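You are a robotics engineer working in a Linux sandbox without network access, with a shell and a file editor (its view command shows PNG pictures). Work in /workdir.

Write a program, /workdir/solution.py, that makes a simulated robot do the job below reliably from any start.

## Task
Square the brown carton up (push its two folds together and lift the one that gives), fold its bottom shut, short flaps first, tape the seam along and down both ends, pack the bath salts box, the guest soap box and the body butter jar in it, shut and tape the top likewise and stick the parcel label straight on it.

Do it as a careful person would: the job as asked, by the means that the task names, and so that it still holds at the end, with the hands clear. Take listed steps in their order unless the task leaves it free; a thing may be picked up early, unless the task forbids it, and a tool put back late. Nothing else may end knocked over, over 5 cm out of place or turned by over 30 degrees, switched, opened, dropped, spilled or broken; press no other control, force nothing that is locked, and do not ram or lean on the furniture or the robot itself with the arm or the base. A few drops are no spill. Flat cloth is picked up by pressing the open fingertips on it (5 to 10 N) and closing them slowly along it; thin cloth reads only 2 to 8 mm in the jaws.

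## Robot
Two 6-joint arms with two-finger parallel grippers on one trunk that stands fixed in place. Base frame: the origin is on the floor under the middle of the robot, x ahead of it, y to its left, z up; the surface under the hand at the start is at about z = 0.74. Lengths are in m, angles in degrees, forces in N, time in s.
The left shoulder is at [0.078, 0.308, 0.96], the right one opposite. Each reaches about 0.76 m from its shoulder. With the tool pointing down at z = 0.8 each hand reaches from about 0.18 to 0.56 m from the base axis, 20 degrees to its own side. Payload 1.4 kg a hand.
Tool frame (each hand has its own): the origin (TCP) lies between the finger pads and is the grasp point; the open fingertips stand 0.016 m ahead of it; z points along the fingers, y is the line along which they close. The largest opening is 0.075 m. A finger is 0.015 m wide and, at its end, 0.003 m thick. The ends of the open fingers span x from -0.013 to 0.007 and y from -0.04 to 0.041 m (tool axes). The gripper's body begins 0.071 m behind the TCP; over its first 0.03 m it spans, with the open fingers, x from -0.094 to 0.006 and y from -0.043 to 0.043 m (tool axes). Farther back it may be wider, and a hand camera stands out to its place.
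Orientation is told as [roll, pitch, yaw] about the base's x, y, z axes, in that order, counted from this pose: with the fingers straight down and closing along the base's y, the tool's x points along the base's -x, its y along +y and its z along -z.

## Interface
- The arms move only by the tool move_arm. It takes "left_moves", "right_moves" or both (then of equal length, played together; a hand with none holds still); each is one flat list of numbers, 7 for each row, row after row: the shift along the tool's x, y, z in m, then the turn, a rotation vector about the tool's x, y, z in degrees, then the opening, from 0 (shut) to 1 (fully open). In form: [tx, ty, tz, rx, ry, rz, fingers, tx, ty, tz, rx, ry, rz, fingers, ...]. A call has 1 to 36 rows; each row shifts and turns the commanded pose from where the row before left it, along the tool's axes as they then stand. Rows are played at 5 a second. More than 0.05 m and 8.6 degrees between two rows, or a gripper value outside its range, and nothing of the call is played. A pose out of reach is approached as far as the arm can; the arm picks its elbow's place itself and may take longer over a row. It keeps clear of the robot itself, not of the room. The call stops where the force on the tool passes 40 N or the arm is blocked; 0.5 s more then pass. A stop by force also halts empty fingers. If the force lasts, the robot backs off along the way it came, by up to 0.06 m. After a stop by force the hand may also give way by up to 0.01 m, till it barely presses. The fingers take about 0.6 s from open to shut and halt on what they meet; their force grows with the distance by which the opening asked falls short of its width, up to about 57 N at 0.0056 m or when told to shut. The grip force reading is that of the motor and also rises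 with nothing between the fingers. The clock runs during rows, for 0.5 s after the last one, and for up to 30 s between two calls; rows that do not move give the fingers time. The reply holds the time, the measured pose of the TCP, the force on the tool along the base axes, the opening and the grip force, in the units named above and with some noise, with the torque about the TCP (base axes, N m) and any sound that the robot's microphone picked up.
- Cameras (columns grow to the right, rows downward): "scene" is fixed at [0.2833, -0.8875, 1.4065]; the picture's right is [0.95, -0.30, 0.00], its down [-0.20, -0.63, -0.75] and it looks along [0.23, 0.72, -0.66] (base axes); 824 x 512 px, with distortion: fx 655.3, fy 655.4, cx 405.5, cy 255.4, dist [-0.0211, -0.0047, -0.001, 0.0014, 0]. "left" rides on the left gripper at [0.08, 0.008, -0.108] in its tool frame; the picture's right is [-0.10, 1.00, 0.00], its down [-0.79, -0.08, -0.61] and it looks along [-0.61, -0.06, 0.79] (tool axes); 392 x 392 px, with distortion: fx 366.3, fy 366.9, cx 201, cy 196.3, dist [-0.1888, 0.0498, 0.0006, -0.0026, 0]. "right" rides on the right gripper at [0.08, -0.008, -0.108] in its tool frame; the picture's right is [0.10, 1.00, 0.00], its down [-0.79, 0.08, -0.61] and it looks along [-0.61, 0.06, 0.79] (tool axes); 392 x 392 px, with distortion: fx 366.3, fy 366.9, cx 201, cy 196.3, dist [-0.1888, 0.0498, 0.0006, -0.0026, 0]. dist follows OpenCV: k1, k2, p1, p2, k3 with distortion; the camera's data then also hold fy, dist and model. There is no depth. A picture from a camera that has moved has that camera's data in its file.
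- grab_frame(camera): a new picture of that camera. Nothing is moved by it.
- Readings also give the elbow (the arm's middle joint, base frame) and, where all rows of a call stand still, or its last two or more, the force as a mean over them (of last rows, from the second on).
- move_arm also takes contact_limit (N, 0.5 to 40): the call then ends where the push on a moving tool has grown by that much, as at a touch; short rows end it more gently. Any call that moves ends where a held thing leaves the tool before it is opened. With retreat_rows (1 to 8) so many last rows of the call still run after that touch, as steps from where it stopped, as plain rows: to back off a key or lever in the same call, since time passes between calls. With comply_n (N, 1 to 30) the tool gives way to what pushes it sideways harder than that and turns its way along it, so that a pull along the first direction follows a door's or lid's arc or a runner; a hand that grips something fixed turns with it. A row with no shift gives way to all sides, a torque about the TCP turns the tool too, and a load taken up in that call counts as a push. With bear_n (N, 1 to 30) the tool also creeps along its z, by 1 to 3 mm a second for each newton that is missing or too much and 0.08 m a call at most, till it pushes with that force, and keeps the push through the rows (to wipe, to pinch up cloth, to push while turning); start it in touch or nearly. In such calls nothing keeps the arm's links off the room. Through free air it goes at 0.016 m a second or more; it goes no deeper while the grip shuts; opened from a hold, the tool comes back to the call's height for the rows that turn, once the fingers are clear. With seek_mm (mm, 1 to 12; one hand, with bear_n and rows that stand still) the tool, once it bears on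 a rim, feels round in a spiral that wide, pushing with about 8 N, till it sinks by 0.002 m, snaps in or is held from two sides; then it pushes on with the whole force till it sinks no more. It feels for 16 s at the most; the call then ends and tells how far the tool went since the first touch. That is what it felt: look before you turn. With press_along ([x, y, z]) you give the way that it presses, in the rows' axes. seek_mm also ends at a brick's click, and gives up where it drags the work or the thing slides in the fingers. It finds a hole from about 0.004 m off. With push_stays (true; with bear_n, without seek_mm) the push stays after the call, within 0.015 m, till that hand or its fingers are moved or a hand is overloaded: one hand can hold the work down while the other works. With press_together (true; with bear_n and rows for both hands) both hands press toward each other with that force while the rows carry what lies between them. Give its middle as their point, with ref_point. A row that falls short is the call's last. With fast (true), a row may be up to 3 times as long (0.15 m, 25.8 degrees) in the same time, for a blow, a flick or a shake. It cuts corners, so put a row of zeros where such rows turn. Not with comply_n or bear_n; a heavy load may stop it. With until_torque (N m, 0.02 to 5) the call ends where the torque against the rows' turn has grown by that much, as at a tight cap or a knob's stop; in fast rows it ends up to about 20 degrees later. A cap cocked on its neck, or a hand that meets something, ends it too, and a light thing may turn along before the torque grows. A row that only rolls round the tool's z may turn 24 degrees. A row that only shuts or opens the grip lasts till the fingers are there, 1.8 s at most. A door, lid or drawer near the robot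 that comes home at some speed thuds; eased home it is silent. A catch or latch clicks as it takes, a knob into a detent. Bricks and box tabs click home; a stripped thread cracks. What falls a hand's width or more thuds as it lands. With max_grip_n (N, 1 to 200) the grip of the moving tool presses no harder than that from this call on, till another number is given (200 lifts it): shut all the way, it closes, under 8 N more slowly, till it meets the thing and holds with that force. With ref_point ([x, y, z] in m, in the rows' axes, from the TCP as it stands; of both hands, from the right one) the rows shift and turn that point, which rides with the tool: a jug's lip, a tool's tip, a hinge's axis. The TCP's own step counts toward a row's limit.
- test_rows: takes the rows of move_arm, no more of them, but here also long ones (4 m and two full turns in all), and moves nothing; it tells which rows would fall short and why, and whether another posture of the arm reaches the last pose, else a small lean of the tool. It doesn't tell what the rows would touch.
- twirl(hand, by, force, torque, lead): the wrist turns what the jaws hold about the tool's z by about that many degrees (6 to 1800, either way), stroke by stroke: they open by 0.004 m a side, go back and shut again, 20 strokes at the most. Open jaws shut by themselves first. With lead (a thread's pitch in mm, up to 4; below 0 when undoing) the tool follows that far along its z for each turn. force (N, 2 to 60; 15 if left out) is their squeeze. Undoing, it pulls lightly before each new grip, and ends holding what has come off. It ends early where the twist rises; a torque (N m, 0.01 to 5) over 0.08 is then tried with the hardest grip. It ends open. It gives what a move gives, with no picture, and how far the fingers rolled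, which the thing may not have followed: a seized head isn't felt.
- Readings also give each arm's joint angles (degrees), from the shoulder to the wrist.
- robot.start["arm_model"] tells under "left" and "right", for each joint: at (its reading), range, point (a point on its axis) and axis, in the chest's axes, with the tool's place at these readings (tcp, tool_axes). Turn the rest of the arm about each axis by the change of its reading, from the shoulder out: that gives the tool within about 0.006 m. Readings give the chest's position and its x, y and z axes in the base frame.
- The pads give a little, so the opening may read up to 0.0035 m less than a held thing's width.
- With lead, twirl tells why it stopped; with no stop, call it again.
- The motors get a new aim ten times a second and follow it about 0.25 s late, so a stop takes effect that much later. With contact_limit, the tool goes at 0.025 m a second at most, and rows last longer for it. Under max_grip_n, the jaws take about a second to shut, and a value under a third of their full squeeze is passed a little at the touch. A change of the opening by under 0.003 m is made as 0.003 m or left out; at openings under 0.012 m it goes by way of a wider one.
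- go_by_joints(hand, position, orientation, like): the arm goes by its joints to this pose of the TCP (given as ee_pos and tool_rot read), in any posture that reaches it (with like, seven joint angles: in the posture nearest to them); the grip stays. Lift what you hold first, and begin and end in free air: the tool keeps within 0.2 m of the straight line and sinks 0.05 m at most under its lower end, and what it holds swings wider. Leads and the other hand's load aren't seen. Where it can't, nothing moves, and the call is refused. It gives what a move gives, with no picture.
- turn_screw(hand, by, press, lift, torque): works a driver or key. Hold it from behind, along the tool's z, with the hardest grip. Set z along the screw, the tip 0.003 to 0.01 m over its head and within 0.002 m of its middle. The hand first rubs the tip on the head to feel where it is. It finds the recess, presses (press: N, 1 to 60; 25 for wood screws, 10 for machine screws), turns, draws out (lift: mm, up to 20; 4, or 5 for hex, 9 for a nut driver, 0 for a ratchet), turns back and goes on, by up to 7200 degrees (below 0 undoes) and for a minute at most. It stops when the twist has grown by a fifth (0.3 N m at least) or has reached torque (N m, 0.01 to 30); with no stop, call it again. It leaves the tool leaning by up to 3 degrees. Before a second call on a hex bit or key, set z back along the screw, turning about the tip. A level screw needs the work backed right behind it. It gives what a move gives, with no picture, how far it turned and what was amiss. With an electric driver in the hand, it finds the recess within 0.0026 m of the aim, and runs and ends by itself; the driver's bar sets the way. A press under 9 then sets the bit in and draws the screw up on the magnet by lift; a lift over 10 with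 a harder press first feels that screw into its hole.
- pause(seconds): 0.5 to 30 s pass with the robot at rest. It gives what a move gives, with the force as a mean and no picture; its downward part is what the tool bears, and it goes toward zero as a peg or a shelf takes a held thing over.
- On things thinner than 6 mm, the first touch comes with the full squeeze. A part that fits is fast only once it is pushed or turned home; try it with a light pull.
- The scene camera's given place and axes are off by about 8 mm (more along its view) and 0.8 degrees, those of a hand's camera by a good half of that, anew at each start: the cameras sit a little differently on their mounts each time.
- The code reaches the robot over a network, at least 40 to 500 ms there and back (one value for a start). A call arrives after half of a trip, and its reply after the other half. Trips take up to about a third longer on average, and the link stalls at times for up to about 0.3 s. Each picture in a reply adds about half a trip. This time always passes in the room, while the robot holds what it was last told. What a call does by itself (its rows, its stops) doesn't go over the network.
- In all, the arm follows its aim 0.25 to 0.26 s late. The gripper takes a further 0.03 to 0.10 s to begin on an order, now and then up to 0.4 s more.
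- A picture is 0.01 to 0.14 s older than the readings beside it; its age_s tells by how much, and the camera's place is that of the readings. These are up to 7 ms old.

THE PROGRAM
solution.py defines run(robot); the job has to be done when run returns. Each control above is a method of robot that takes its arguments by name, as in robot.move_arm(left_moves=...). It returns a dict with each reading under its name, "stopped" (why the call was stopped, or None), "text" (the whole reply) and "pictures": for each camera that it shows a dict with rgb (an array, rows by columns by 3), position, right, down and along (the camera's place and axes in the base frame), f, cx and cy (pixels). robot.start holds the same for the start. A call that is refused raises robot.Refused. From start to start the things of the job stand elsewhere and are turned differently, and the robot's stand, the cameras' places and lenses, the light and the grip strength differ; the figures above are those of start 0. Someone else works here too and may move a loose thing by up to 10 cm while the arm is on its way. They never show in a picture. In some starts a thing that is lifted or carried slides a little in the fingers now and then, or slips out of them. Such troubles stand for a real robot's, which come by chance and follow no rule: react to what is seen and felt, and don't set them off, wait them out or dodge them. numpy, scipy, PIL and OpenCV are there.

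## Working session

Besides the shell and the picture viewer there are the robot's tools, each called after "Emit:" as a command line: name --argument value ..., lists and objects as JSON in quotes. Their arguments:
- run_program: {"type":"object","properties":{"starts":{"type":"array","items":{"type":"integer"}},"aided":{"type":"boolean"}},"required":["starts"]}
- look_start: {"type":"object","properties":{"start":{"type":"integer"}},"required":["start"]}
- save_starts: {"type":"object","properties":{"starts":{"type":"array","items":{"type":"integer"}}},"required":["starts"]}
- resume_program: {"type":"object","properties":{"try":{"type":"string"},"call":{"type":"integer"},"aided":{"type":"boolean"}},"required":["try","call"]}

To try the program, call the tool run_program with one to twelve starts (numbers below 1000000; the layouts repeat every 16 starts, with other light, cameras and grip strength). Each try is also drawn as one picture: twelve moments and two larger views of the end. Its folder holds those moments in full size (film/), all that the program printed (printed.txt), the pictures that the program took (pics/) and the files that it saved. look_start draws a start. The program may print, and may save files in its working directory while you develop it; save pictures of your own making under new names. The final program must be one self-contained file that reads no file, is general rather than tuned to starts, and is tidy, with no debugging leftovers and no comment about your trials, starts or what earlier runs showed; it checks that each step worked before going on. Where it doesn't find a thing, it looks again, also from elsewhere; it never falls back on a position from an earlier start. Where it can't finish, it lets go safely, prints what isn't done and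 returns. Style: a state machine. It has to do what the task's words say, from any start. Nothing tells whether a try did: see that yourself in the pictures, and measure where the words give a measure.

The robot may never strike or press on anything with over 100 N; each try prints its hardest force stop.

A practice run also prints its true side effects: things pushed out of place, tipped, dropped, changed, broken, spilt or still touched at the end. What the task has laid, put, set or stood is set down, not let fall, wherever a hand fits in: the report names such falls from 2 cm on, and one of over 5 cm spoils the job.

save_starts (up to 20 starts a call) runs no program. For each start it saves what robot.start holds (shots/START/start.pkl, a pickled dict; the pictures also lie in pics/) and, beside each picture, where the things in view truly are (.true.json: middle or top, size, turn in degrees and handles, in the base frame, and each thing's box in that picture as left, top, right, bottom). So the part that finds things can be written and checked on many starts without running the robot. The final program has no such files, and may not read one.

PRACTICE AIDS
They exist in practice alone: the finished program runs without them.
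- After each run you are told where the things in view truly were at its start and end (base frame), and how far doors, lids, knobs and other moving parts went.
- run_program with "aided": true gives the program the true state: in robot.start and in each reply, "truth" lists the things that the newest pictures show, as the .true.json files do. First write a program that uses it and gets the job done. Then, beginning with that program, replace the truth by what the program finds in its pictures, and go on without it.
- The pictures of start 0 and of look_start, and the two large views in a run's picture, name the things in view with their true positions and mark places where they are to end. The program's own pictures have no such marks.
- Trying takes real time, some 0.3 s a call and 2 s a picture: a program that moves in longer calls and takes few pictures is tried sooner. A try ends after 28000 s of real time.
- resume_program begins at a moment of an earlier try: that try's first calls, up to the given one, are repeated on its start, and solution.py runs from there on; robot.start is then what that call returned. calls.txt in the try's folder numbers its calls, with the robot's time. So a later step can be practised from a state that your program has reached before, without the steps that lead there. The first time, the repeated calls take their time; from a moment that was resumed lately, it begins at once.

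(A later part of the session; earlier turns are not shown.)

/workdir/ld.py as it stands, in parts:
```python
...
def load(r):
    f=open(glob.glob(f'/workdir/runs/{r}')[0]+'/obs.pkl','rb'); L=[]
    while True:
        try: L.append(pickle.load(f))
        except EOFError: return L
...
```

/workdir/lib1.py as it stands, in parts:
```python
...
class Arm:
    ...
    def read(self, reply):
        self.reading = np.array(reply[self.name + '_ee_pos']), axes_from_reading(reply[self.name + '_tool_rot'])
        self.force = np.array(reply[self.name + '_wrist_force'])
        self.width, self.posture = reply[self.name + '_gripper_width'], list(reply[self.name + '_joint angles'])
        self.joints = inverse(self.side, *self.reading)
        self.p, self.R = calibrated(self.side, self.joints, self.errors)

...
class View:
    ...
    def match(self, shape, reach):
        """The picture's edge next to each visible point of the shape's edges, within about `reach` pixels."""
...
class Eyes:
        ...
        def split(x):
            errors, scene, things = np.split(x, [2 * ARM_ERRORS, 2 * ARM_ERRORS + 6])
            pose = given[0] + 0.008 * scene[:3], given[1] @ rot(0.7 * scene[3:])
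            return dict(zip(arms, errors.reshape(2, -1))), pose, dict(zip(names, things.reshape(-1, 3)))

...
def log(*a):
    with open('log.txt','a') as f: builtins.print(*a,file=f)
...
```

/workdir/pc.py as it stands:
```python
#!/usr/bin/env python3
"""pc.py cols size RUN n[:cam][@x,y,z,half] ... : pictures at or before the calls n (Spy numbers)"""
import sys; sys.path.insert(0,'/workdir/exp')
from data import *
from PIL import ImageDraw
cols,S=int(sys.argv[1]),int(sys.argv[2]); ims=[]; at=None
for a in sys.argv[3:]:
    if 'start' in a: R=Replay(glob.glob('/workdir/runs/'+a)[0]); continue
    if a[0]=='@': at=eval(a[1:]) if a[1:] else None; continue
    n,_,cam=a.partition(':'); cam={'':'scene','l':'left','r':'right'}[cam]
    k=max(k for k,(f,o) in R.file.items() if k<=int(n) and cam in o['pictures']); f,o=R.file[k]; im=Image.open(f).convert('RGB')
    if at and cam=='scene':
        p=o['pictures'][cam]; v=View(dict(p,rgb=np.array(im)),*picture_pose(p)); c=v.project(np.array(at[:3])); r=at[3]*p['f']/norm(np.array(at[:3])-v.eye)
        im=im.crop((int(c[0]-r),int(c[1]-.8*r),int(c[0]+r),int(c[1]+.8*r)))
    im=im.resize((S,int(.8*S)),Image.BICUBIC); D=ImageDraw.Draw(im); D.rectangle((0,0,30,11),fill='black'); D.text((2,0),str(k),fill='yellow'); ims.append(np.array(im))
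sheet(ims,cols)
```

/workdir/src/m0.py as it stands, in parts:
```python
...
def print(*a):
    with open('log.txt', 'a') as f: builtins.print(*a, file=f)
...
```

```bash
cd /workdir && python3 -W ignore pc.py 3 420 134_start139 @0.5,0.07,0.79,0.13 531 532:r 547:r 553 554:r 557 && echo ok; cat p/f_eyes.py | sed -n 1,160p
```

```text
ok
# ---------------------------------------------------------------- looking

USUAL_POSTURES = np.array([(20.0, 20, 85, 70, 90, 0), (45.0, 45, 70, 45, 90, 0), (-10.0, 30, 90, 55, 90, 0)])


def picture_pose(picture):
    left, _, right = np.linalg.svd(np.column_stack([picture[key] for key in ('right', 'down', 'along')]))
    return np.array(picture['position'], float), left @ right


class Eyes:
    def __init__(self, hands):
        self.hands, self.random = hands, np.random.default_rng(0)
        self.scene = self.given = picture_pose(hands.robot.start['pictures']['scene'])
        self.mounts, self.errors = {}, np.zeros(2 * ARM_ERRORS + 6)
        for arm in (hands.left, hands.right):
            (eye, axes), (p, R) = picture_pose(hands.robot.start['pictures'][arm.name]), arm.reading
            self.mounts[arm] = (R.T @ (eye - p), R.T @ axes)

    def camera(self, arm, p, R):
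        return p + R @ self.mounts[arm][0], R @ self.mounts[arm][1]

    def view(self, arm=None):
        """A new picture from this arm's camera, or from the scene camera."""
        name = arm.name if arm else 'scene'
        picture = self.hands.robot.grab_frame(camera=name)['pictures'][name]
        view = View(picture, *(self.camera(arm, arm.p, arm.R) if arm else self.scene))
        view.arm, view.joints = arm, arm and arm.joints
        for each in (self.hands.left, self.hands.right):
            parts = arm_parts(each.side, each.p, each.R, each.width / 0.075)
            for points, radius in parts[:3] if each is arm else parts:
                view.cover(points, radius + (0 if each is arm else 0.008))
        return view

    def viewpoints(self, arm, target, boxes, distances=(0.33, 0.5), lowest=45, facing=UP):
        """Rows of joint angles at which the arm is clear and its camera faces the target, past the fingertips."""
        count = 6000
        turns = self.random.uniform((0, 0, 0), (360, 90 - lowest, 360), (count, 3))
        axes = Rotation.from_euler('ZYZ', turns, degrees=True).as_matrix() @ DOWN
        axes = axes[axes[:, :, 2] @ facing < -0.5]
        eyes = target - axes @ unit([0, -0.1, 1]) * self.random.uniform(*distances, (len(axes), 1))
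        R = axes @ self.mounts[arm][1].T
        joints = inverse(arm.side, eyes - R @ self.mounts[arm][0], R)
        joints = joints[slack(joints).min(1) > 9][:400]
        return joints[clearance(arm.side, joints, arm.shape(1.0), boxes, self.hands.other(arm).balls()).min(1) > 0.035]

    def go_to(self, arm, joints, boxes):
        places, axes, _ = forward(arm.side, joints)
        arm.trim = np.zeros(6)
        self.hands.go(arm, self.hands.route(arm, (places[0], axes[0], 1.0), boxes))
        arm.idle = True

    def look(self, target, boxes, arms, spread=(0.1, 0.12, 0.05), **options):
        """Pictures from the scene camera and from these hands, which go where they hide little of the target."""
        points, eyes = target + grid(1, 1, depth=True) * spread, [self.scene[0]]
        for arm in arms:
            rows = self.viewpoints(arm, target, boxes, **options)
            if not len(rows):
                continue
            cost = np.linalg.norm((rows - arm.joints) * JOINT_WEIGHTS, axis=1) + 4 * np.maximum(rows[:, 0] - 25, 0)
            cost += 400 * sum(shadow(arm.side, rows, eye, points) for eye in eyes)
            other = self.hands.other(arm)
            if len(eyes) > 1 or len(arms) == 1:
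                cost += [400 * shadow(other.side, other.joints, self.camera(arm, p, R)[0], points)[0]
                         for p, R in zip(*forward(arm.side, rows)[:2])]
            for row in rows[cost.argsort()[:4]]:
                with contextlib.suppress(NoWay):
                    self.go_to(arm, row, boxes)
                    break
            eyes.append(self.camera(arm, arm.p, arm.R)[0])
        return self.glance(*arms)

    def glance(self, *arms):
        self.hands.wait(0.5)
        return [self.view(arm) for arm in (None, *arms)]

    def views_round(self, arm, targets, boxes, **options):
        """One picture of each target, from postures that differ as much as they can."""
        chosen, views = [], []
        for target in targets:
            rows = self.viewpoints(arm, target, boxes, **options)
            if len(rows):
                gaps = [np.linalg.norm((rows - other) * JOINT_WEIGHTS, axis=1) for other in chosen or [arm.joints]]
                chosen.append(rows[np.min(gaps, 0).argmax() if chosen else gaps[0].argmin()])
        while chosen:
            joints = chosen.pop(np.linalg.norm((chosen - arm.joints) * JOINT_WEIGHTS, axis=1).argmin())
            with contextlib.suppress(NoWay):
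                self.go_to(arm, joints, boxes)
                self.hands.wait(0.5)
                views.append(self.view(arm))
        return views

    def fit_mount(self, arm, views):
        """Place the camera on its hand by the fingers, which alone stay sharp in the mean of its pictures."""
        mean = View(dict(views[0].picture, rgb=np.mean([view.picture['rgb'] for view in views], 0)), *self.mounts[arm])
        shifts = grid(0.016, 0.002, depth=True)
        eye = mean.eye - shifts[mean.score(fingers_shape(), shifts, 0.002).argmax()]
        eye, share = refine(lambda x: (fingers_shape(), [(x, mean.axes)]), eye, near(eye, 0.005), [mean],
                            (2, 1.2, 0.8, 0.8))
        if share > 0.7:
            self.mounts[arm] = (eye, mean.axes)

    def calibrate(self, views, places, rough=False):
        """Fit the arms' errors, the scene camera and the things' places together, so that all pictures agree."""
        arms, names, given = (self.hands.left, self.hands.right), list(places), self.given

        def split(x):
            errors, scene, things = np.split(x, [2 * ARM_ERRORS, 2 * ARM_ERRORS + 6])
            pose = given[0] + 0.008 * scene[:3], given[1] @ rot(0.7 * scene[3:])
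            return dict(zip(arms, errors.reshape(2, -1))), pose, dict(zip(names, things.reshape(-1, 3)))

        def model(x):
            errors, scene, things = split(x)
            return together(things), [self.camera(view.arm, *calibrated(view.arm.side, view.joints, errors[view.arm]))
                                      if view.arm else scene for view in views]

        def prior(x):
            """All errors are small, and those at the fingertips are some millimetres."""
            tips = [calibrated(arm.side, joints, errors)[0] - forward(arm.side, joints)[0][0]
                    for arm, errors in split(x)[0].items() for joints in USUAL_POSTURES]
            return np.concatenate([x[:len(self.errors)], np.ravel(tips) / 0.008, stay(x[len(self.errors):])])

        x = np.concatenate([self.errors, *places.values()])
        stay = near(x[len(self.errors):], np.tile([0.03, 0.03, 8], len(names)))
        for view, pose in zip(views, model(x)[1]):
            view.eye, view.axes = pose
        if rough:
            matches = [(view, view.match(together({name: line_up(name, places[name], view) for name in names}), 6))
                       for view in views]
            for _ in range(2):
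                x = adjust(model, x, prior, matches, [30, 15, 8, 4, 3, 3])
        x, share = refine(model, x, prior, views, (6, 4, 3) if rough else (5, 3, 2, 2))
        errors, self.scene, things = split(x)
        self.errors = x[:len(self.errors)]
        for arm in arms:
            arm.correct(errors[arm])
        places.update(things)
        return share


def together(places):
    return sum((SHAPES[name].placed(*place) for name, place in places.items()), Shape())


def line_up(name, place, view):
    """Where a thing shows in a picture whose camera is not calibrated yet; out of the way if it hardly shows."""
    shape = SHAPES[name].placed(*place)
    if view.lookup(view.free, view.project(shape.edges[:, 0])).mean() < 0.3:
        return place + [0, 5, 0]
    yaws = place[2] + np.arange(-9, 10, 3)[:, None]
    return search(lambda x: SHAPES[name].placed(*x), [view], place, 0.066, yaws, 0.006)[0][1]


def showing(views, place, least=0.5):
    """The views that show the table round this place, the clearest first."""
    points = np.array([*place[:2], TABLE + 0.02]) + grid(0.1, 0.05)
    shares = {view: view.lookup(view.free, view.project(points)).mean() for view in views}
    return sorted((view for view in views if shares[view] > least), key=lambda view: -shares[view])
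```

View /workdir/v/a.png

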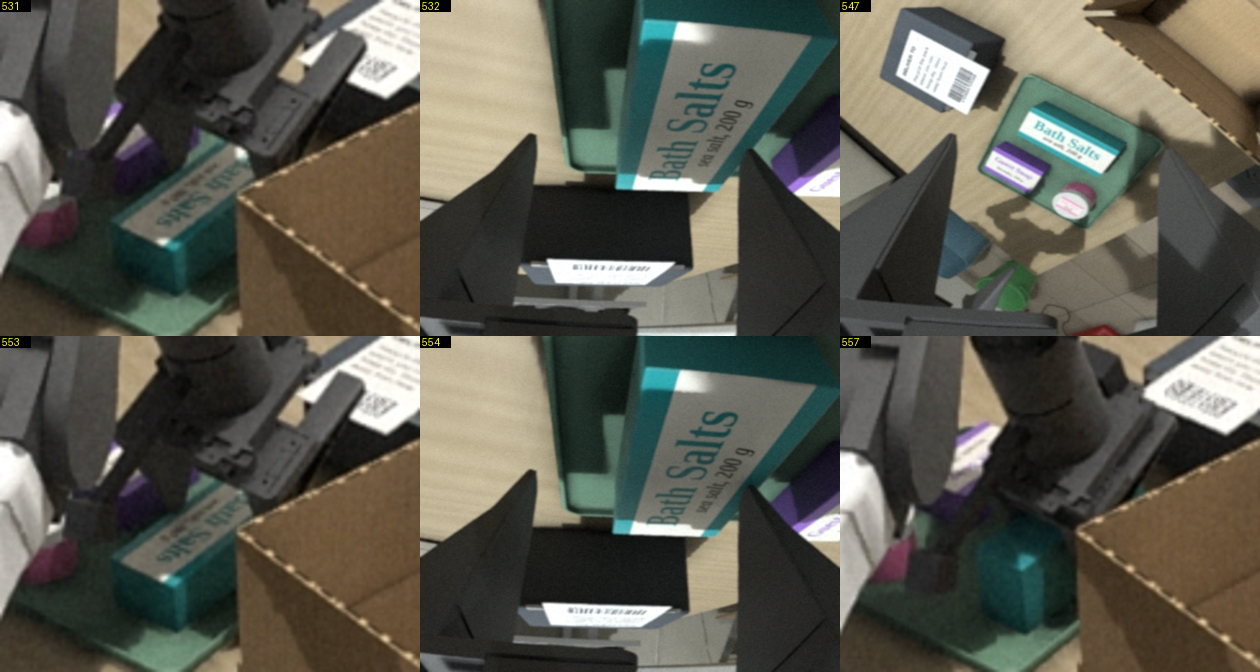

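```bash
cd /workdir && python3 -W ignore - <<'E'
import glob,pickle,numpy as np,re
rows=[]
for d in sorted(glob.glob('runs/12[5-9]_*')+glob.glob('runs/13[04]_*')):
    try: L=open(d+'/log.txt').read().split('\n')
    except: continue
    O={}
    with open(d+'/obs.pkl','rb') as f:
        while 1:
            try:o=pickle.load(f)
            except EOFError:break
            if o['call']=='move_arm': O[o['n']]=o
    for k,l in enumerate(L):
        m=re.match(r'CONFIRM (salts|soap|jar) \((.*?)\) \[(.*?)\] miss\((.*?)\)',l)
        if not m or not L[k-1].startswith('#'): continue
        n=int(L[k-1].split()[0][1:]); a='left' if ' L(' in L[k-1] else 'right'; o=O[n]
        miss=np.array(eval(m[4])); dd=np.array(eval(m[2])); yaw=np.radians(o[a+'_tool_rot'][2]); y=np.array([-np.sin(yaw),np.cos(yaw)]); x=np.array([np.cos(yaw),np.sin(yaw)])
        q=[float(v) for v in m[3].split()]
        nxt=[x_ for x_ in L[k+1:k+5] if x_.startswith('#')]
        e=re.findall(r'e\((.*?)\)',' '.join(nxt[:2]))
        rows.append((d[5:],m[1],a[0],round(dd[:2]@y),round(dd[:2]@x),round(miss[:2]@y),q,[round(o[a+'_joint angles'][i]) for i in(0,1,3)],round(o[a+'_tool_rot'][1]),e))
A=np.array([(r[3],r[4],r[5],r[7][2],r[2]=='l',min(r[6][0],1),r[6][1]) for r in rows],float); print(len(A))
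for lo,hi in((0,50),(50,60),(60,75),(75,180)):
    for l in (0,1):
        s=(A[:,3]>=lo)&(A[:,3]<hi)&(A[:,4]==l)&(A[:,5]>.7)
        if s.any(): print(lo,hi,'LR'[1-l],s.sum(),'lat rms',np.sqrt((A[s,2]**2).mean()).round(1),'max',np.abs(A[s,2]).max(),'along rms',np.sqrt((A[s,1]**2).mean()).round(1))
print('share',np.percentile(A[:,5],[2,10,25,50]),'col',np.percentile(A[:,6],[2,10,25,50]))
for r in rows:
    if abs(r[3])>6 or abs(r[5])>6 or r[6][0]<.7 or r[7][2]<50: print(*r)
E
```

```text
282
0 50 R 72 lat rms 5.0 max 21.0 along rms 3.9
0 50 L 27 lat rms 1.7 max 5.0 along rms 2.6
50 60 R 32 lat rms 2.1 max 6.0 along rms 1.5
50 60 L 14 lat rms 0.8 max 1.0 along rms 2.5
60 75 R 29 lat rms 3.0 max 9.0 along rms 2.0
60 75 L 19 lat rms 1.9 max 6.0 along rms 15.9
75 180 R 69 lat rms 2.4 max 13.0 along rms 7.3
75 180 L 16 lat rms 1.5 max 4.0 along rms 2.2
share [0.7724 0.89   0.93   0.98  ] col [0.19  0.301 0.5   0.785]
125_start45 salts l -2 3 0 [1.0, 0.86] [28, 66, 45] -35 ['-2,0,1', '1,0,-2']
125_start47 soap r 0 0 1 [0.96, 0.77] [44, 63, 49] -26 ['-2,0,1', '0,1,1']
125_start47 salts l -2 1 -2 [1.0, 1.0] [21, 66, 42] 7 ['0,0,1', '2,0,-2']
125_start47 salts r 3 -1 5 [0.99, 0.59] [36, 65, 45] 7 ['-3,-2,0', '0,-1,-2']
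125_start48 soap r 0 -1 1 [1.0, 0.71] [43, 66, 44] -25 ['-1,0,1', '2,3,0']
125_start48 salts l 0 1 0 [1.0, 0.69] [22, 66, 42] -31 ['0,0,3', '2,1,0']
125_start49 salts l 0 -1 0 [1.0, 0.93] [21, 65, 44] 6 ['-1,-1,-2', '0,-2,-4']
125_start49 salts r -1 -1 -1 [1.0, 1.0] [36, 64, 46] 6 ['-1,-2,3', '1,-2,1']
125_start50 salts r -3 1 -3 [1.0, 1.0] [50, 65, 46] 6 ['-2,0,2', '0,2,-1']
125_start51 jar r 0 0 -2 [1.0, 0.71] [64, 66, 46] 20 ['-2,-1,3', '-1,0,1']
125_start53 jar r -1 0 0 [1.0, 0.28] [30, 67, 45] 22 ['1,2,6', '4,3,4']
125_start53 salts r 1 -1 -1 [1.0, 0.89] [46, 66, 43] 3 ['0,-2,0', '1,-1,-3']
125_start55 salts r 1 1 1 [0.99, 0.89] [40, 67, 42] 7 ['0,1,0', '1,1,-3']
125_start59 jar r 1 10 -1 [0.97, 0.38] [52, 69, 37] -24 ['0,-1,3', '2,0,1']
125_start59 salts l 5 -4 2 [0.96, 0.78] [26, 65, 43] -7 ['-1,1,2', '1,1,0']
125_start59 salts r 5 1 3 [0.99, 0.96] [41, 68, 40] 2 ['-1,-2,0', '1,-1,-2']
126_start61 salts l -2 0 -3 [1.0, 0.83] [28, 68, 38] -36 ['0,0,6', '2,-2,5']
126_start62 soap r -2 4 -2 [1.0, 1.0] [43, 62, 49] -26 ['-3,-3,0', '-3,-2,-3']
126_start62 salts l 1 1 0 [0.97, 1.0] [26, 64, 43] -1 ['-1,0,4', '0,-1,3']
126_start62 salts l -4 1 1 [0.94, 1.0] [25, 65, 42] -1 ['0,1,4', '3,1,2']
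126_start62 salts r -4 3 -3 [0.93, 1.0] [47, 66, 43] 5 ['-2,-1,0', '0,1,-2']
126_start63 soap r 0 1 0 [1.0, 0.69] [44, 63, 49] -26 ['-1,-1,1', '0,1,0']
126_start63 salts l -2 1 -2 [1.0, 0.89] [21, 65, 44] 7 ['-1,0,1', '2,-1,-1']
126_start63 salts r 1 1 1 [0.98, 0.54] [36, 64, 47] 7 ['-1,-1,-1', '1,0,-2']
126_start64 soap r 0 -1 0 [0.98, 0.74] [43, 66, 43] -25 ['1,1,0', '4,2,0']
126_start64 salts l 0 1 0 [1.0, 0.72] [22, 67, 38] -31 ['-1,1,0', '0,1,-3']
126_start64 salts r 0 1 1 [0.96, 0.72] [32, 64, 46] 5 ['-2,0,1', '1,0,0']
126_start65 salts l 1 1 2 [0.99, 0.97] [22, 66, 43] 6 ['0,0,3', '0,0,1']
126_start65 salts r 0 -2 0 [1.0, 0.54] [37, 64, 46] 6 ['-3,-1,-2', '0,1,-3']
126_start66 salts r 1 0 1 [0.99, 1.0] [50, 66, 42] 7 ['0,-1,1', '3,2,2']
126_start75 jar r -2 4 -3 [0.84, 0.38] [52, 64, 47] -26 ['-1,-2,1', '0,-2,-1']
126_start75 salts l 1 1 0 [0.97, 1.0] [26, 65, 43] -7 ['0,0,1', '0,0,-3']
126_start75 salts r 1 -2 2 [1.0, 0.52] [40, 70, 36] 1 ['-3,0,1', '0,2,0']
127_start69 salts r 0 -1 1 [0.95, 1.0] [46, 66, 43] 2 ['-1,-1,0', '2,0,-2']
127_start71 salts r 1 0 3 [0.96, 1.0] [40, 65, 45] 8 ['0,0,0', '0,1,-3']
127_start72 salts l -1 1 -2 [1.0, 0.97] [22, 65, 43] -18 ['-1,-3,1', '1,-4,-1']
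127_start72 salts r 3 -2 1 [0.99, 1.0] [38, 68, 38] 6 ['2,1,2', '3,1,-1']
127_start73 jar r -6 -48 98 [0.62, 0.62] [47, 42, 88] -27 ['-2,-1,0', '-1,2,0']
127_start73 soap l 2 10 67 [0.66, 0.04] [36, 67, 41] -18 ['-2,1,0', '0,1,-1']
127_start73 soap r 0 14 -13 [0.79, 0.27] [41, 39, 93] -27 ['-1,0,2', '1,1,1']
127_start73 soap r -9 84 -17 [0.57, 0.49] [42, 38, 94] -27 ['-2,-2,1', '0,0,0']
127_start74 soap l -21 69 -6 [0.84, 0.23] [22, 52, 69] -1 ['-1,0,1', '-2,1,-2']
127_start74 soap r -6 2 -211 [0.54, 0.14] [55, 39, 100] 21 ['0,-1,1', '1,-2,0']
127_start77 salts l -4 4 -1 [1.0, 0.64] [27, 66, 42] -34 ['0,1,0', '1,1,-3']
127_start77 salts l -2 7 -2 [1.0, 0.68] [28, 67, 40] -35 ['-2,0,0', '2,-1,-2']
127_start78 soap r 4 3 2 [1.0, 0.64] [43, 64, 47] -26 ['-2,-1,1', '0,2,0']
127_start78 salts r -1 -3 1 [1.0, 0.54] [36, 66, 43] 6 ['0,-1,2', '1,-1,-1']
127_start91 jar r 12 5 11 [0.88, 0.25] [50, 67, 41] -26 ['1,0,2', '4,3,1']
127_start91 soap l -1 1 -1 [1.0, 0.86] [13, 66, 43] -1 ['-1,0,-1', '0,0,-4']
127_start91 soap l -4 1 -2 [1.0, 0.72] [13, 67, 40] -1 ['0,0,2', '3,-1,0']
127_start91 soap r 13 0 13 [1.0, 1.0] [50, 69, 38] -26 ['0,1,2', '3,3,0']
127_start91 soap r 13 0 13 [0.98, 1.0] [50, 69, 39] -26 ['-1,3,2', '3,1,0']
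127_start91 soap r 9 5 10 [0.94, 1.0] [28, 64, 48] -21 ['0,0,0', '2,1,-2']
127_start91 salts l -1 1 -2 [0.98, 0.75] [26, 67, 38] -6 ['-3,0,2', '1,-1,-1']
127_start91 salts r 4 -8 4 [1.0, 0.89] [38, 64, 49] 5 ['-1,-1,2', '0,-2,-2']
129_start107 salts l 1 -4 -1 [0.91, 0.65] [26, 66, 40] -6 ['-1,0,0', '1,-1,-2']
129_start109 jar r 0 0 0 [0.91, 0.24] [26, 64, 46] 2 ['-3,-1,-1', '-2,-1,-2']
129_start109 soap r 1 1 0 [0.99, 0.91] [38, 64, 47] -18 ['-2,-1,1', '1,0,-1']
129_start109 salts l -1 -1 0 [0.89, 0.96] [28, 67, 41] -35 ['-3,1,1', '-2,2,-3']
129_start109 soap r -5 -2 -4 [1.0, 1.0] [-27, 64, 46] -25 ['-2,1,1', '1,0,0']
129_start110 jar r 0 2 0 [1.0, 0.88] [33, 67, 40] 1 ['-1,-1,3', '0,-1,-2']
129_start110 soap r -1 0 -1 [1.0, 0.61] [44, 63, 49] -25 ['-2,-1,1', '1,1,0']
129_start110 salts r 2 -1 1 [0.99, 0.54] [36, 68, 39] 6 ['-2,-1,-2', '0,0,-3']
129_start80 soap r 0 5 1 [1.0, 0.69] [43, 64, 48] -24 ['-1,-2,1', '0,-1,-1']
129_start80 salts l 1 5 2 [1.0, 0.86] [22, 67, 41] -31 ['-1,1,1', '1,0,0']
129_start80 soap r 0 0 1 [0.89, 0.82] [-26, 68, 46] 19 ['0,-1,0', '0,-1,-2']
129_start82 jar r 3 -1 1 [1.0, 0.19] [38, 66, 42] -1 ['-2,-2,2', '2,-1,0']
129_start83 jar r -2 0 0 [1.0, 0.79] [60, 68, 40] 6 ['0,-2,1', '3,1,-1']
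129_start87 salts r 0 0 0 [1.0, 1.0] [58, 64, 47] 2 ['0,-1,-1', '2,1,-2']
129_start87 jar r -1 1 -1 [1.0, 0.5] [50, 67, 46] 17 ['0,-1,0', '1,1,-2']
129_start88 jar r -1 -2 0 [0.98, 0.35] [39, 67, 39] -14 ['0,0,0', '1,1,-1']
129_start88 soap r 0 0 0 [1.0, 1.0] [43, 69, 39] -35 ['-1,-1,-2', '1,1,-2']
129_start88 salts l 0 -2 0 [1.0, 0.86] [18, 66, 41] -2 ['0,0,-1', '1,1,-4']
129_start88 salts r 0 1 0 [0.95, 1.0] [38, 66, 42] 7 ['0,0,2', '0,1,-1']
129_start90 jar r 0 -1 0 [1.0, 0.26] [39, 68, 44] 19 ['-2,-2,-1', '0,0,-3']
130_start101 jar r 1 0 2 [0.97, 0.25] [36, 67, 41] 2 ['-1,-1,1', '2,0,-1']
130_start101 soap r 2 4 1 [1.0, 0.57] [43, 67, 44] -35 ['-2,-2,1', '-1,-1,-2']
130_start107 salts r 1 0 0 [1.0, 0.57] [43, 65, 46] -31 ['-2,0,1', '-1,0,0']
130_start107 soap l 6 -4 5 [0.92, 0.49] [14, 67, 41] -2 ['-1,-1,0', '-1,0,-3']
130_start86 salts r 1 -2 1 [0.99, 0.61] [39, 68, 40] 9 ['-2,-2,0', '-2,-3,-5']
130_start87 salts r -1 0 0 [0.99, 0.88] [55, 66, 43] -33 ['0,0,0', '1,1,0']
130_start88 jar r 1 2 1 [0.95, 0.28] [39, 66, 41] -14 ['-1,-2,5', '0,-1,3']
130_start88 soap r 0 1 0 [1.0, 1.0] [43, 70, 39] -35 ['-1,-2,-1', '1,1,0']
130_start88 salts l -1 1 -1 [1.0, 0.89] [17, 64, 46] 2 ['-1,1,2', '0,2,-2']
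130_start88 salts r 2 3 2 [0.91, 0.97] [41, 64, 46] -19 ['-2,0,-1', '-1,0,-4']
130_start93 salts r 7 -5 8 [1.0, 0.68] [20, 70, 43] 23 ['0,-1,-2', '1,0,-2']
130_start96 salts l 1 2 2 [0.96, 1.0] [22, 66, 44] -31 ['-1,1,-1', '1,1,-3']
130_start97 jar r -1 0 1 [0.97, 0.27] [34, 62, 49] 0 ['0,0,3', '2,1,0']
130_start97 salts l -4 2 -1 [0.99, 0.89] [21, 66, 43] 6 ['-1,2,0', '3,2,-1']
130_start97 salts r -1 1 1 [1.0, 1.0] [36, 62, 49] -23 ['0,0,-2', '2,1,-4']
130_start98 jar r 1 -2 1 [0.96, 0.13] [39, 64, 45] -1 ['-2,-1,1', '2,1,0']
130_start98 salts r 6 -2 9 [0.99, 0.86] [43, 55, 62] -23 ['-1,0,0', '-1,-1,-4']
130_start99 salts r 1 -1 2 [0.96, 0.68] [43, 67, 38] -24 ['0,1,5', '3,3,4']
134_start134 salts r 1 -2 0 [1.0, 0.59] [39, 68, 39] 9 ['0,0,3', '2,0,-1']
134_start135 salts r 2 -2 1 [1.0, 1.0] [55, 66, 43] -32 ['-1,-1,0', '0,1,-1']
134_start136 jar r 3 -2 2 [1.0, 0.24] [34, 66, 42] 2 ['0,-1,2', '1,-1,0']
134_start136 soap r 0 2 0 [1.0, 0.32] [43, 68, 42] -36 ['-1,-1,1', '0,1,0']
134_start136 salts l 1 2 1 [1.0, 0.8] [20, 65, 43] -23 ['0,0,0', '3,0,-2']
134_start136 salts r 0 0 -2 [0.94, 0.59] [39, 62, 49] -19 ['-1,-2,0', '0,-1,-2']
134_start136 soap r -61 54 1 [0.89, 0.59] [-21, 39, 96] -35 ['0,-2,0', '3,-4,-1']
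134_start138 soap r 1 1 2 [1.0, 0.86] [52, 68, 42] -35 ['0,0,0', '0,2,-1']
134_start139 salts r 17 17 16 [0.82, 0.76] [40, 67, 42] -25 ['-1,-2,-3', '4,0,-5']
134_start139 salts r 21 11 21 [0.73, 0.77] [40, 67, 41] -24 ['-2,6,0', '2,2,0']
134_start139 salts r 20 17 17 [0.78, 0.75] [34, 68, 38] -20 ['-3,-1,20', '-5,14,20']
134_start140 salts r 0 -1 -1 [1.0, 0.77] [35, 62, 47] -17 ['-1,0,0', '2,2,-1']
134_start141 salts r 7 -1 6 [0.93, 0.5] [21, 70, 43] 24 ['-1,0,0', '1,-1,-2']
134_start157 salts r 3 0 4 [0.98, 0.83] [20, 72, 40] 24 ['-1,0,1', '0,1,-1']
```

```bash
cd /workdir && sed -n '160,227p' p/f_eyes.py; cat pk.sh; sed -n '/^def locate/,/^$/p' p/d_vision.py
```

```text
def find(name, views, centre, reach, step=0.006, screens=()):
    """The place of a thing that stands as it should, and how well its edges and colours fit there."""
    yaws = {'jar': [0], 'label': range(-50, 51, 10), 'leaflet': range(-30, 31, 5), 'gun': range(-180, 180, 8),
            'flat': range(-135, -44, 3)}.get(name, range(0, 180, 5))
    place, *quality = locate(lambda x: SHAPES[name].placed(*x), views, centre, reach, [[yaw] for yaw in yaws],
                             (0.02, 0.02, 10), step, screens)
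    if name == 'gun':  # its roll outweighs its handle, so try all ways round the roll
        hub, *quality = locate(lambda x: SHAPES[name].placed(*gun_place(*x)), views, gun_hub(place), 0.004,
                               [[yaw] for yaw in range(-180, 180, 3)], (0.02, 0.02, 10), 0.004, screens)
        place = gun_place(*hub)
    return place, *quality


def find_fallen(name, views, centre, reach, screens=()):
    """The place and the stance of a thing that may lie in any way; an item may also be tilted on the tray's rim."""
    middle, free = (HUB, 0.01) if name == 'gun' else (np.zeros(3), 1)
    middles = [axes @ middle * [1, 1, 0] for axes in STANCES[name]]
    shapes = [resting(name, stance).moved(-middle, np.eye(3)) for stance, middle in enumerate(middles)]

    def make(x):
        tilt = rot([*x[4:6], 0])
        return shapes[round(x[3])].moved((TABLE + x[6]) * UP - TABLE * tilt[:, 2], tilt).placed(*x[:3])

    yaws = range(-180, 180, 6 if name == 'gun' else 10)
    others = [(yaw, stance, 0, 0, 0) for stance in range(len(shapes)) for yaw in yaws]
    errors = (0.02, 0.02, 10, 1, 8 * free, 8 * free, 0.005 * free)
    x, *quality = locate(make, views, centre, reach, others, errors, 0.008, screens, 10)
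    return x[:3] - rot(x[2] * UP) @ middles[round(x[3])], round(x[3]), *quality


def find_carton(views, likely, reach, turns, skews=None):
    """The carton that fits the pictures best of those that stand or lie like the likely one, and how well it does."""
    def carton(x):
        return Carton(*x[:4], x[4:], likely.lower, likely.lying)

    def support(x, seen, flap=None):
        shape = carton(x).shape(flap)
        return sum(view.support(shape) for view in seen)

    def best_of(tries):
        fits = [refine_place(lambda x: carton(x).shape(), x, [0.02, 0.02, 5, 5, 5, 5, 5, 5], views) for x in tries]
        return max(fits, key=lambda fit: support(fit[0], fit[2]))

    others = [(likely.yaw + turn, skew, *likely.flaps) for turn in turns for skew in skews or [likely.skew]]
    found = search(lambda x: carton(x).shape(), views, likely.place, reach, others, 0.008)
    first, _, aligned = best_of(x for _, x in found[:5])
    x = first
    for flap in () if likely.lying else (0, 2, 1, 3):
        tries = [np.where(np.arange(8) == 4 + flap, angle, x) for angle in range(-12, 93, 4)]
        x = max(tries, key=lambda x: support(x, aligned, flap) - 0.2 * abs(x[4 + flap] - likely.flaps[flap]))
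    shut = np.array([*first[:3], 90, 90, 90, 90, 90])
    x, share, aligned = best_of([x for x in (x, first) if min(x[[4, 6]]) < 62] + [shut])
    return carton(x), support(x, aligned), share


def tape_share(views, carton, points):
    """The share of these points of the seam (in the carton's axes) that are more orange than the card beside them."""
    shape, on_end, taped = carton.shape(), points[0, 2] < 0, np.zeros(len(points), bool)
    for view, side in itertools.product(refine_place(lambda x: shape, [], [], views)[2], (-1, 1)):
        tape, card = (view.redness(carton.rim + (points + [0, side * aside, 0]) @ carton.axes.T, shape)
                      for aside in (0.012, 0.038))
        facing = unit(view.eye - carton.rim - carton.axes @ points[0]) @ (carton.u if on_end else UP)
        if facing > 0.25 and not np.isnan(card).all():
            taped |= (tape - card > (0.13 if on_end else 0.25)) & (card > np.nanmax(card) - 0.25)
    return taped.mean()


#!/bin/bash
cd /workdir; i=0; for ks in "0 1 2 3 4 5 6 7" "8 9 10 11 12 13 14 15"; do i=$((i+1)); (ORDER="salts soap jar" python3 -W ignore exp/plan.py packing:90 $ks | sed -E 's/\(-?[0-9]+(,-?[0-9]+){14}\) \([-0-9,]+\) //g; s/rooms //g; s/at_rim [a-z]+ False//g; s/ +/ /g; s/\[False\] //g;s/direct //g;s/relay //g' > /tmp/plan_$i.txt) & done; wait; cat /tmp/plan_1.txt /tmp/plan_2.txt | grep -v packing | cut -c1-300
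def locate(make, views, centre, reach, others, errors, step=0.008, screens=(), count=4):
    """The best place of a shape, and the share of its edges and of its colours that the pictures show there."""
    def shape(x):
        return make(x) + Shape(solids=screens)
```

```bash
cd /workdir && ls && cmp solution.py final_v2.py && echo same; cat p/k_pack.py
```

```text
__pycache__
b.sh
chk.py
crop.py
dry.py
dry1.py
ed.py
exp
fin.sh
final_v1.py
final_v2.py
fork.sh
hl.sh
last.sh
ld.py
lg.sh
lib0.py
lib1.py
mk.sh
mont.py
near.py
p
p_old1
p_old2
p_v1
p_v2
pc.py
pics
pk.sh
roll.sh
runs
seg.sh
shots
sm.sh
solution.py
src
st.sh
start0
tools.py
tv.sh
v
same
# ---------------------------------------------------------------- packing

SLOTS = {'salts': (np.linspace(-0.04, 0.04, 9), 0.034), 'soap': (np.linspace(-0.064, -0.044, 3), -0.034),
         'jar': (np.linspace(0.044, 0.074, 4), -0.034)}
SLANTS = np.arange(-35, 36, 5)
ITEM_GRIPS = np.array([aim([sind(slant), 0, -cosd(slant)], x=[1, 0, 0]) for slant in SLANTS])


def grip_height(size):
    return size[2] / 2 + 0.008


def item_balls(size):
    """Balls that fill an item, in its own axes from the grip point; the first is its middle."""
    (length, width, height), radius = size, min(size) / 2
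    return np.array([(x * (length / 2 - radius), y * (width / 2 - radius), radius - height / 2 - 0.008, radius)
                     for x, y in ((0, 0), (1, 1), (1, -1), (-1, 1), (-1, -1))])


def over_item(size, places, lift=0.0):
    """For each of the item's places: the hand's place, and its axes for each grip."""
    points = np.array([on_table(place, TRAY_FLOOR - TABLE + grip_height(size) + lift) for place in places])
    return points[:, None], np.array([rot(place[2] * UP) for place in places])[:, None] @ ITEM_GRIPS


def opening_for(size):
    return min(1.0, (size[1] + 0.025) / 0.075)


def reach_margins(bench, arm, name, places):
    size = bench.size(name)
    hand, boxes = hand_balls(opening_for(size)) + [0, 0, 0, -0.004], bench.boxes(name)
    return np.minimum(*(arm.margin(*over_item(size, places, lift), hand, boxes) for lift in (0, 0.06))).clip(max=0.016)


def ways_to_take(bench, arm, name):
    """For each grip: the arm's best margin, and the yaw for it. The fingers turn a box that is a little askew."""
    turns = np.arange(0, 360, 6)
    askew = np.abs(wrap(turns, 180)) * (name != 'jar' or bench.stances[name] == 2)
    places = bench.places[name] + turns[askew < 15, None] * UP
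    margins = reach_margins(bench, arm, name, places) - 0.0003 * askew[askew < 15, None]
    axes = np.array([rot(yaw * UP) @ ITEM_GRIPS[0] for yaw in places[:, 2]])
    rolls = inverse(arm.side, on_table(places[0]), axes)[:, 5]
    return margins.max(0), places[(margins - 1e-6 * np.abs(rolls)[:, None]).argmax(0), 2]


def surroundings(carton):
    """All that lies outside the open carton's walls and flaps."""
    return [Box(middle + 0.048 * axes[:, 1] + FLAP / 2 * UP, axes, [0.2, 0.05, (depth + FLAP) / 2])
            for middle, axes, _, depth in map(carton.wall, range(4))]


def packing_poses(bench, name):
    """For each grip: the room that the hand has at best in the carton, and that pose."""
    carton, (alongs, across) = bench.carton, SLOTS[name]
    alongs, leans, sides = np.array(list(itertools.product(alongs, range(-6, 19, 3), (0, 180)))).T
    turns = np.array([rot(lean * carton.u) @ rot((carton.yaw + side) * UP) for lean, side in zip(leans, sides)])
    axes, heights = turns[:, None] @ ITEM_GRIPS, 2 * CARD + grip_height(bench.size(name)) + 0.0004 * abs(leans)
    points = carton.place + np.outer(alongs, carton.u) + across * carton.v + np.outer(heights, UP)
    rooms = bench.hands.right.margin(points[:, None], axes, hand_balls(0.3, tips=False), surroundings(carton))
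    rooms = rooms.clip(max=0.014) - 0.0004 * abs(leans - 150 * across)[:, None]
    return rooms.max(0), [(points[best], axes[best, i]) for i, best in enumerate(rooms.argmax(0))]


def tray_outline(bench):
    tray = bench.places['tray']
    return Box(on_table(tray), tray[2], [0.1025, 0.1025, 1])


def at_rim(bench, name, places):
    """For each of the item's places: whether the tray's rim may come between it and a finger."""
    aside = np.array([[-1], [1]]) * (bench.size(name)[1] / 2 + 0.008)
    gaps = np.array([on_table(place) + aside * heading(place[2] + 90) for place in places])
    return np.abs(tray_outline(bench).distance(gaps)).min(1) < 0.015


def check_grip(bench, arm, name):
    if abs(arm.width - bench.size(name)[1] + 0.002) > 0.006:
        bench.fallen.add(name)
        raise Slipped('the ' + name + ' is not between the fingers')


def take_item(bench, arm, name, yaw, grip):
    hands, size, places = bench.hands, bench.size(name), [(*bench.places[name][:2], yaw)]
    points, axes = over_item(size, places, 0.005 * at_rim(bench, name, places)[0])
    log('at_rim', name, at_rim(bench, name, places)[0])
    pose = (points[0, 0], axes[0, grip], opening_for(size))
    hands.travel(arm, [raised(pose, 0.06), raised(pose, 0.04)], bench.boxes())
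    hands.settle(arm)
    bench.confirm(name, arm)
    hands.go(arm, pose, step=0.012)
    hands.go(arm, (None, None, 0.0), max_grip_n=20)
    log('width', arm.width)
    check_grip(bench, arm, name)
    balls = item_balls(size)
    arm.load, arm.weight = np.column_stack([balls[:, :3] @ ITEM_GRIPS[grip], balls[:, 3]]), 1.5
    arm.holds = (name, bench.places.pop(name), arm.goal)
    hands.go(arm, raised(arm.goal, 0.06), step=0.015)
    check_grip(bench, arm, name)


def set_down(bench, arm, name, way):
    """Lower the item along the way, let go, and come back."""
    hands, opening = bench.hands, (bench.size(name)[1] + 0.01) / 0.075
    hands.travel(arm, way[:1], bench.boxes())
    hands.go(arm, way[1:-1], step=0.02)
    hands.settle(arm)
    hands.go(arm, raised(way[-1], -0.004), step=0.008)
    arm.load, arm.weight, arm.holds = arm.load[:0], 0.0, None
    back = [(p, R, opening) for p, R, _ in way[::-1]]
    hands.go(arm, back[:1] * 2 + back, step=0.02, max_grip_n=200)


def free_spots(bench, name, aside):
    """Places on or beside the tray, or aside beyond the carton, where the item would stand level and clear."""
    tray, size = bench.places['tray'], bench.size(name)
    ys = bench.carton.place[1] - np.arange(0.19, 0.25, 0.015) if aside else tray[1] + np.arange(-0.22, 0.08, 0.015)
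    spots = np.array(list(itertools.product(tray[0] + np.arange(-0.07, 0.03, 0.015), ys, range(0, 360, 15))))
    corners = np.array([on_table(spot, 0.02) + item_balls(size)[:, :3] @ rot(spot[2] * UP).T for spot in spots])
    beside, radius = tray_outline(bench).distance(corners), min(size) / 2 + 0.008
    on_tray = beside.max(1) < -radius
    off_tray = (beside.min(1) > radius + 0.01) & (corners[..., 0].min(1) > tray[0] - 0.11 + radius)
    room = np.min([box.distance(corners).min(1) for box in bench.boxes(name, 'tray')], 0)
    elsewhere = np.linalg.norm((spots - bench.places[name])[:, :2], axis=1) > 0.02
    return spots[(on_tray | off_tray) & (room > radius + 0.012) & elsewhere]


def suitable(rooms):
    return rooms > rooms.max() - 0.004


def hand_over(bench, arm, name, least, aside=False):
    """The arm sets the item where the right hand can take it for packing, with at least this margin."""
    right, size, (takes, yaws) = bench.hands.right, bench.size(name), ways_to_take(bench, arm, name)
    if takes.max() < least or not len(spots := free_spots(bench, name, aside)):
        return False
    retakes = [[reach_margins(bench, right, name, spots + [miss, miss, turn]) for miss in (0, 0.007)]
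               for turn in (0, 180)]
    retakes = np.min(retakes, 1)[..., suitable(packing_poses(bench, name)[0])].max((0, 2))[:, None]
    scores = np.minimum(np.minimum(takes, reach_margins(bench, arm, name, spots)), retakes) + 0.1 * retakes
    scores -= 8e-5 * abs(SLANTS) + 1e-5 * abs(wrap(spots[:, 2:] - yaws)) + 0.003 * spots[:, 1:2]
    if scores.max() < least:
        return False
    liked = np.where(scores < least, -1, scores - 0.003 * at_rim(bench, name, spots)[:, None])
    spot, grip = np.unravel_index(liked.argmax(), scores.shape)
    log('relay', arm.name, name, I(spots[spot] * [1000, 1000, 1]), SLANTS[grip], round(scores.max() * 1000), round(scores[spot, grip] * 1000), at_rim(bench, name, spots[[spot]]))
    take_item(bench, arm, name, yaws[grip], grip)
    points, axes = over_item(size, [spots[spot]])
    set_down(bench, arm, name, [(points[0, 0] + height * UP, axes[0, grip], 0.0) for height in (0.06, 0.015, 0)])
    bench.places[name] = spots[spot]
    return True


def set_aside(bench, name, least):
    """Take an item off the tray, to make room there for handing over another."""
    if tray_outline(bench).distance(on_table(bench.places[name])) > 0:
        return False
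    bench.see(name)
    return hand_over(bench, bench.hands.right, name, least, aside=True)


def pack(bench, name, least):
    """Set the item in the carton, or first within the right hand's reach; False if neither has the least margin."""
    left, right, carton = bench.hands.left, bench.hands.right, bench.carton
    (rooms, poses), (takes, yaws) = packing_poses(bench, name), ways_to_take(bench, right, name)
    scores = np.where(suitable(rooms), takes + 0.5 * (rooms - rooms.max()), -1)
    log('rooms', name, I(rooms * 1000), I(rotvec(poses[scores.argmax()][1] @ ITEM_GRIPS[scores.argmax()].T)), 'direct', round(scores.max() * 1000))
    if scores.max() < least:
        ways = ((right, False), (right, True), (left, False))
        return any(hand_over(bench, arm, name, least + 0.003, aside) for arm, aside in ways)
    grip = scores.argmax()
    take_item(bench, right, name, yaws[grip], grip)
    p, R = poses[grip]
    inward = -carton.v * ((p - carton.place) @ carton.v)
    steps = ((0.21, 0.8), (0.17, 0.7), (0.13, 0.6), (0.09, 0.4), (0.055, 0))
    points = [p + height * UP + share * inward for height, share in steps]
    way = right.fit(points, R, np.zeros(3), 0.5, surroundings(carton), gap=0.008)
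    set_down(bench, right, name, [(p, R, 0.0) for p, R, _ in way] + [(p + 0.015 * UP, R, 0.0), (p, R, 0.0)])
    bench.places[name] = np.array([*p[:2], carton.yaw])
    return True
```

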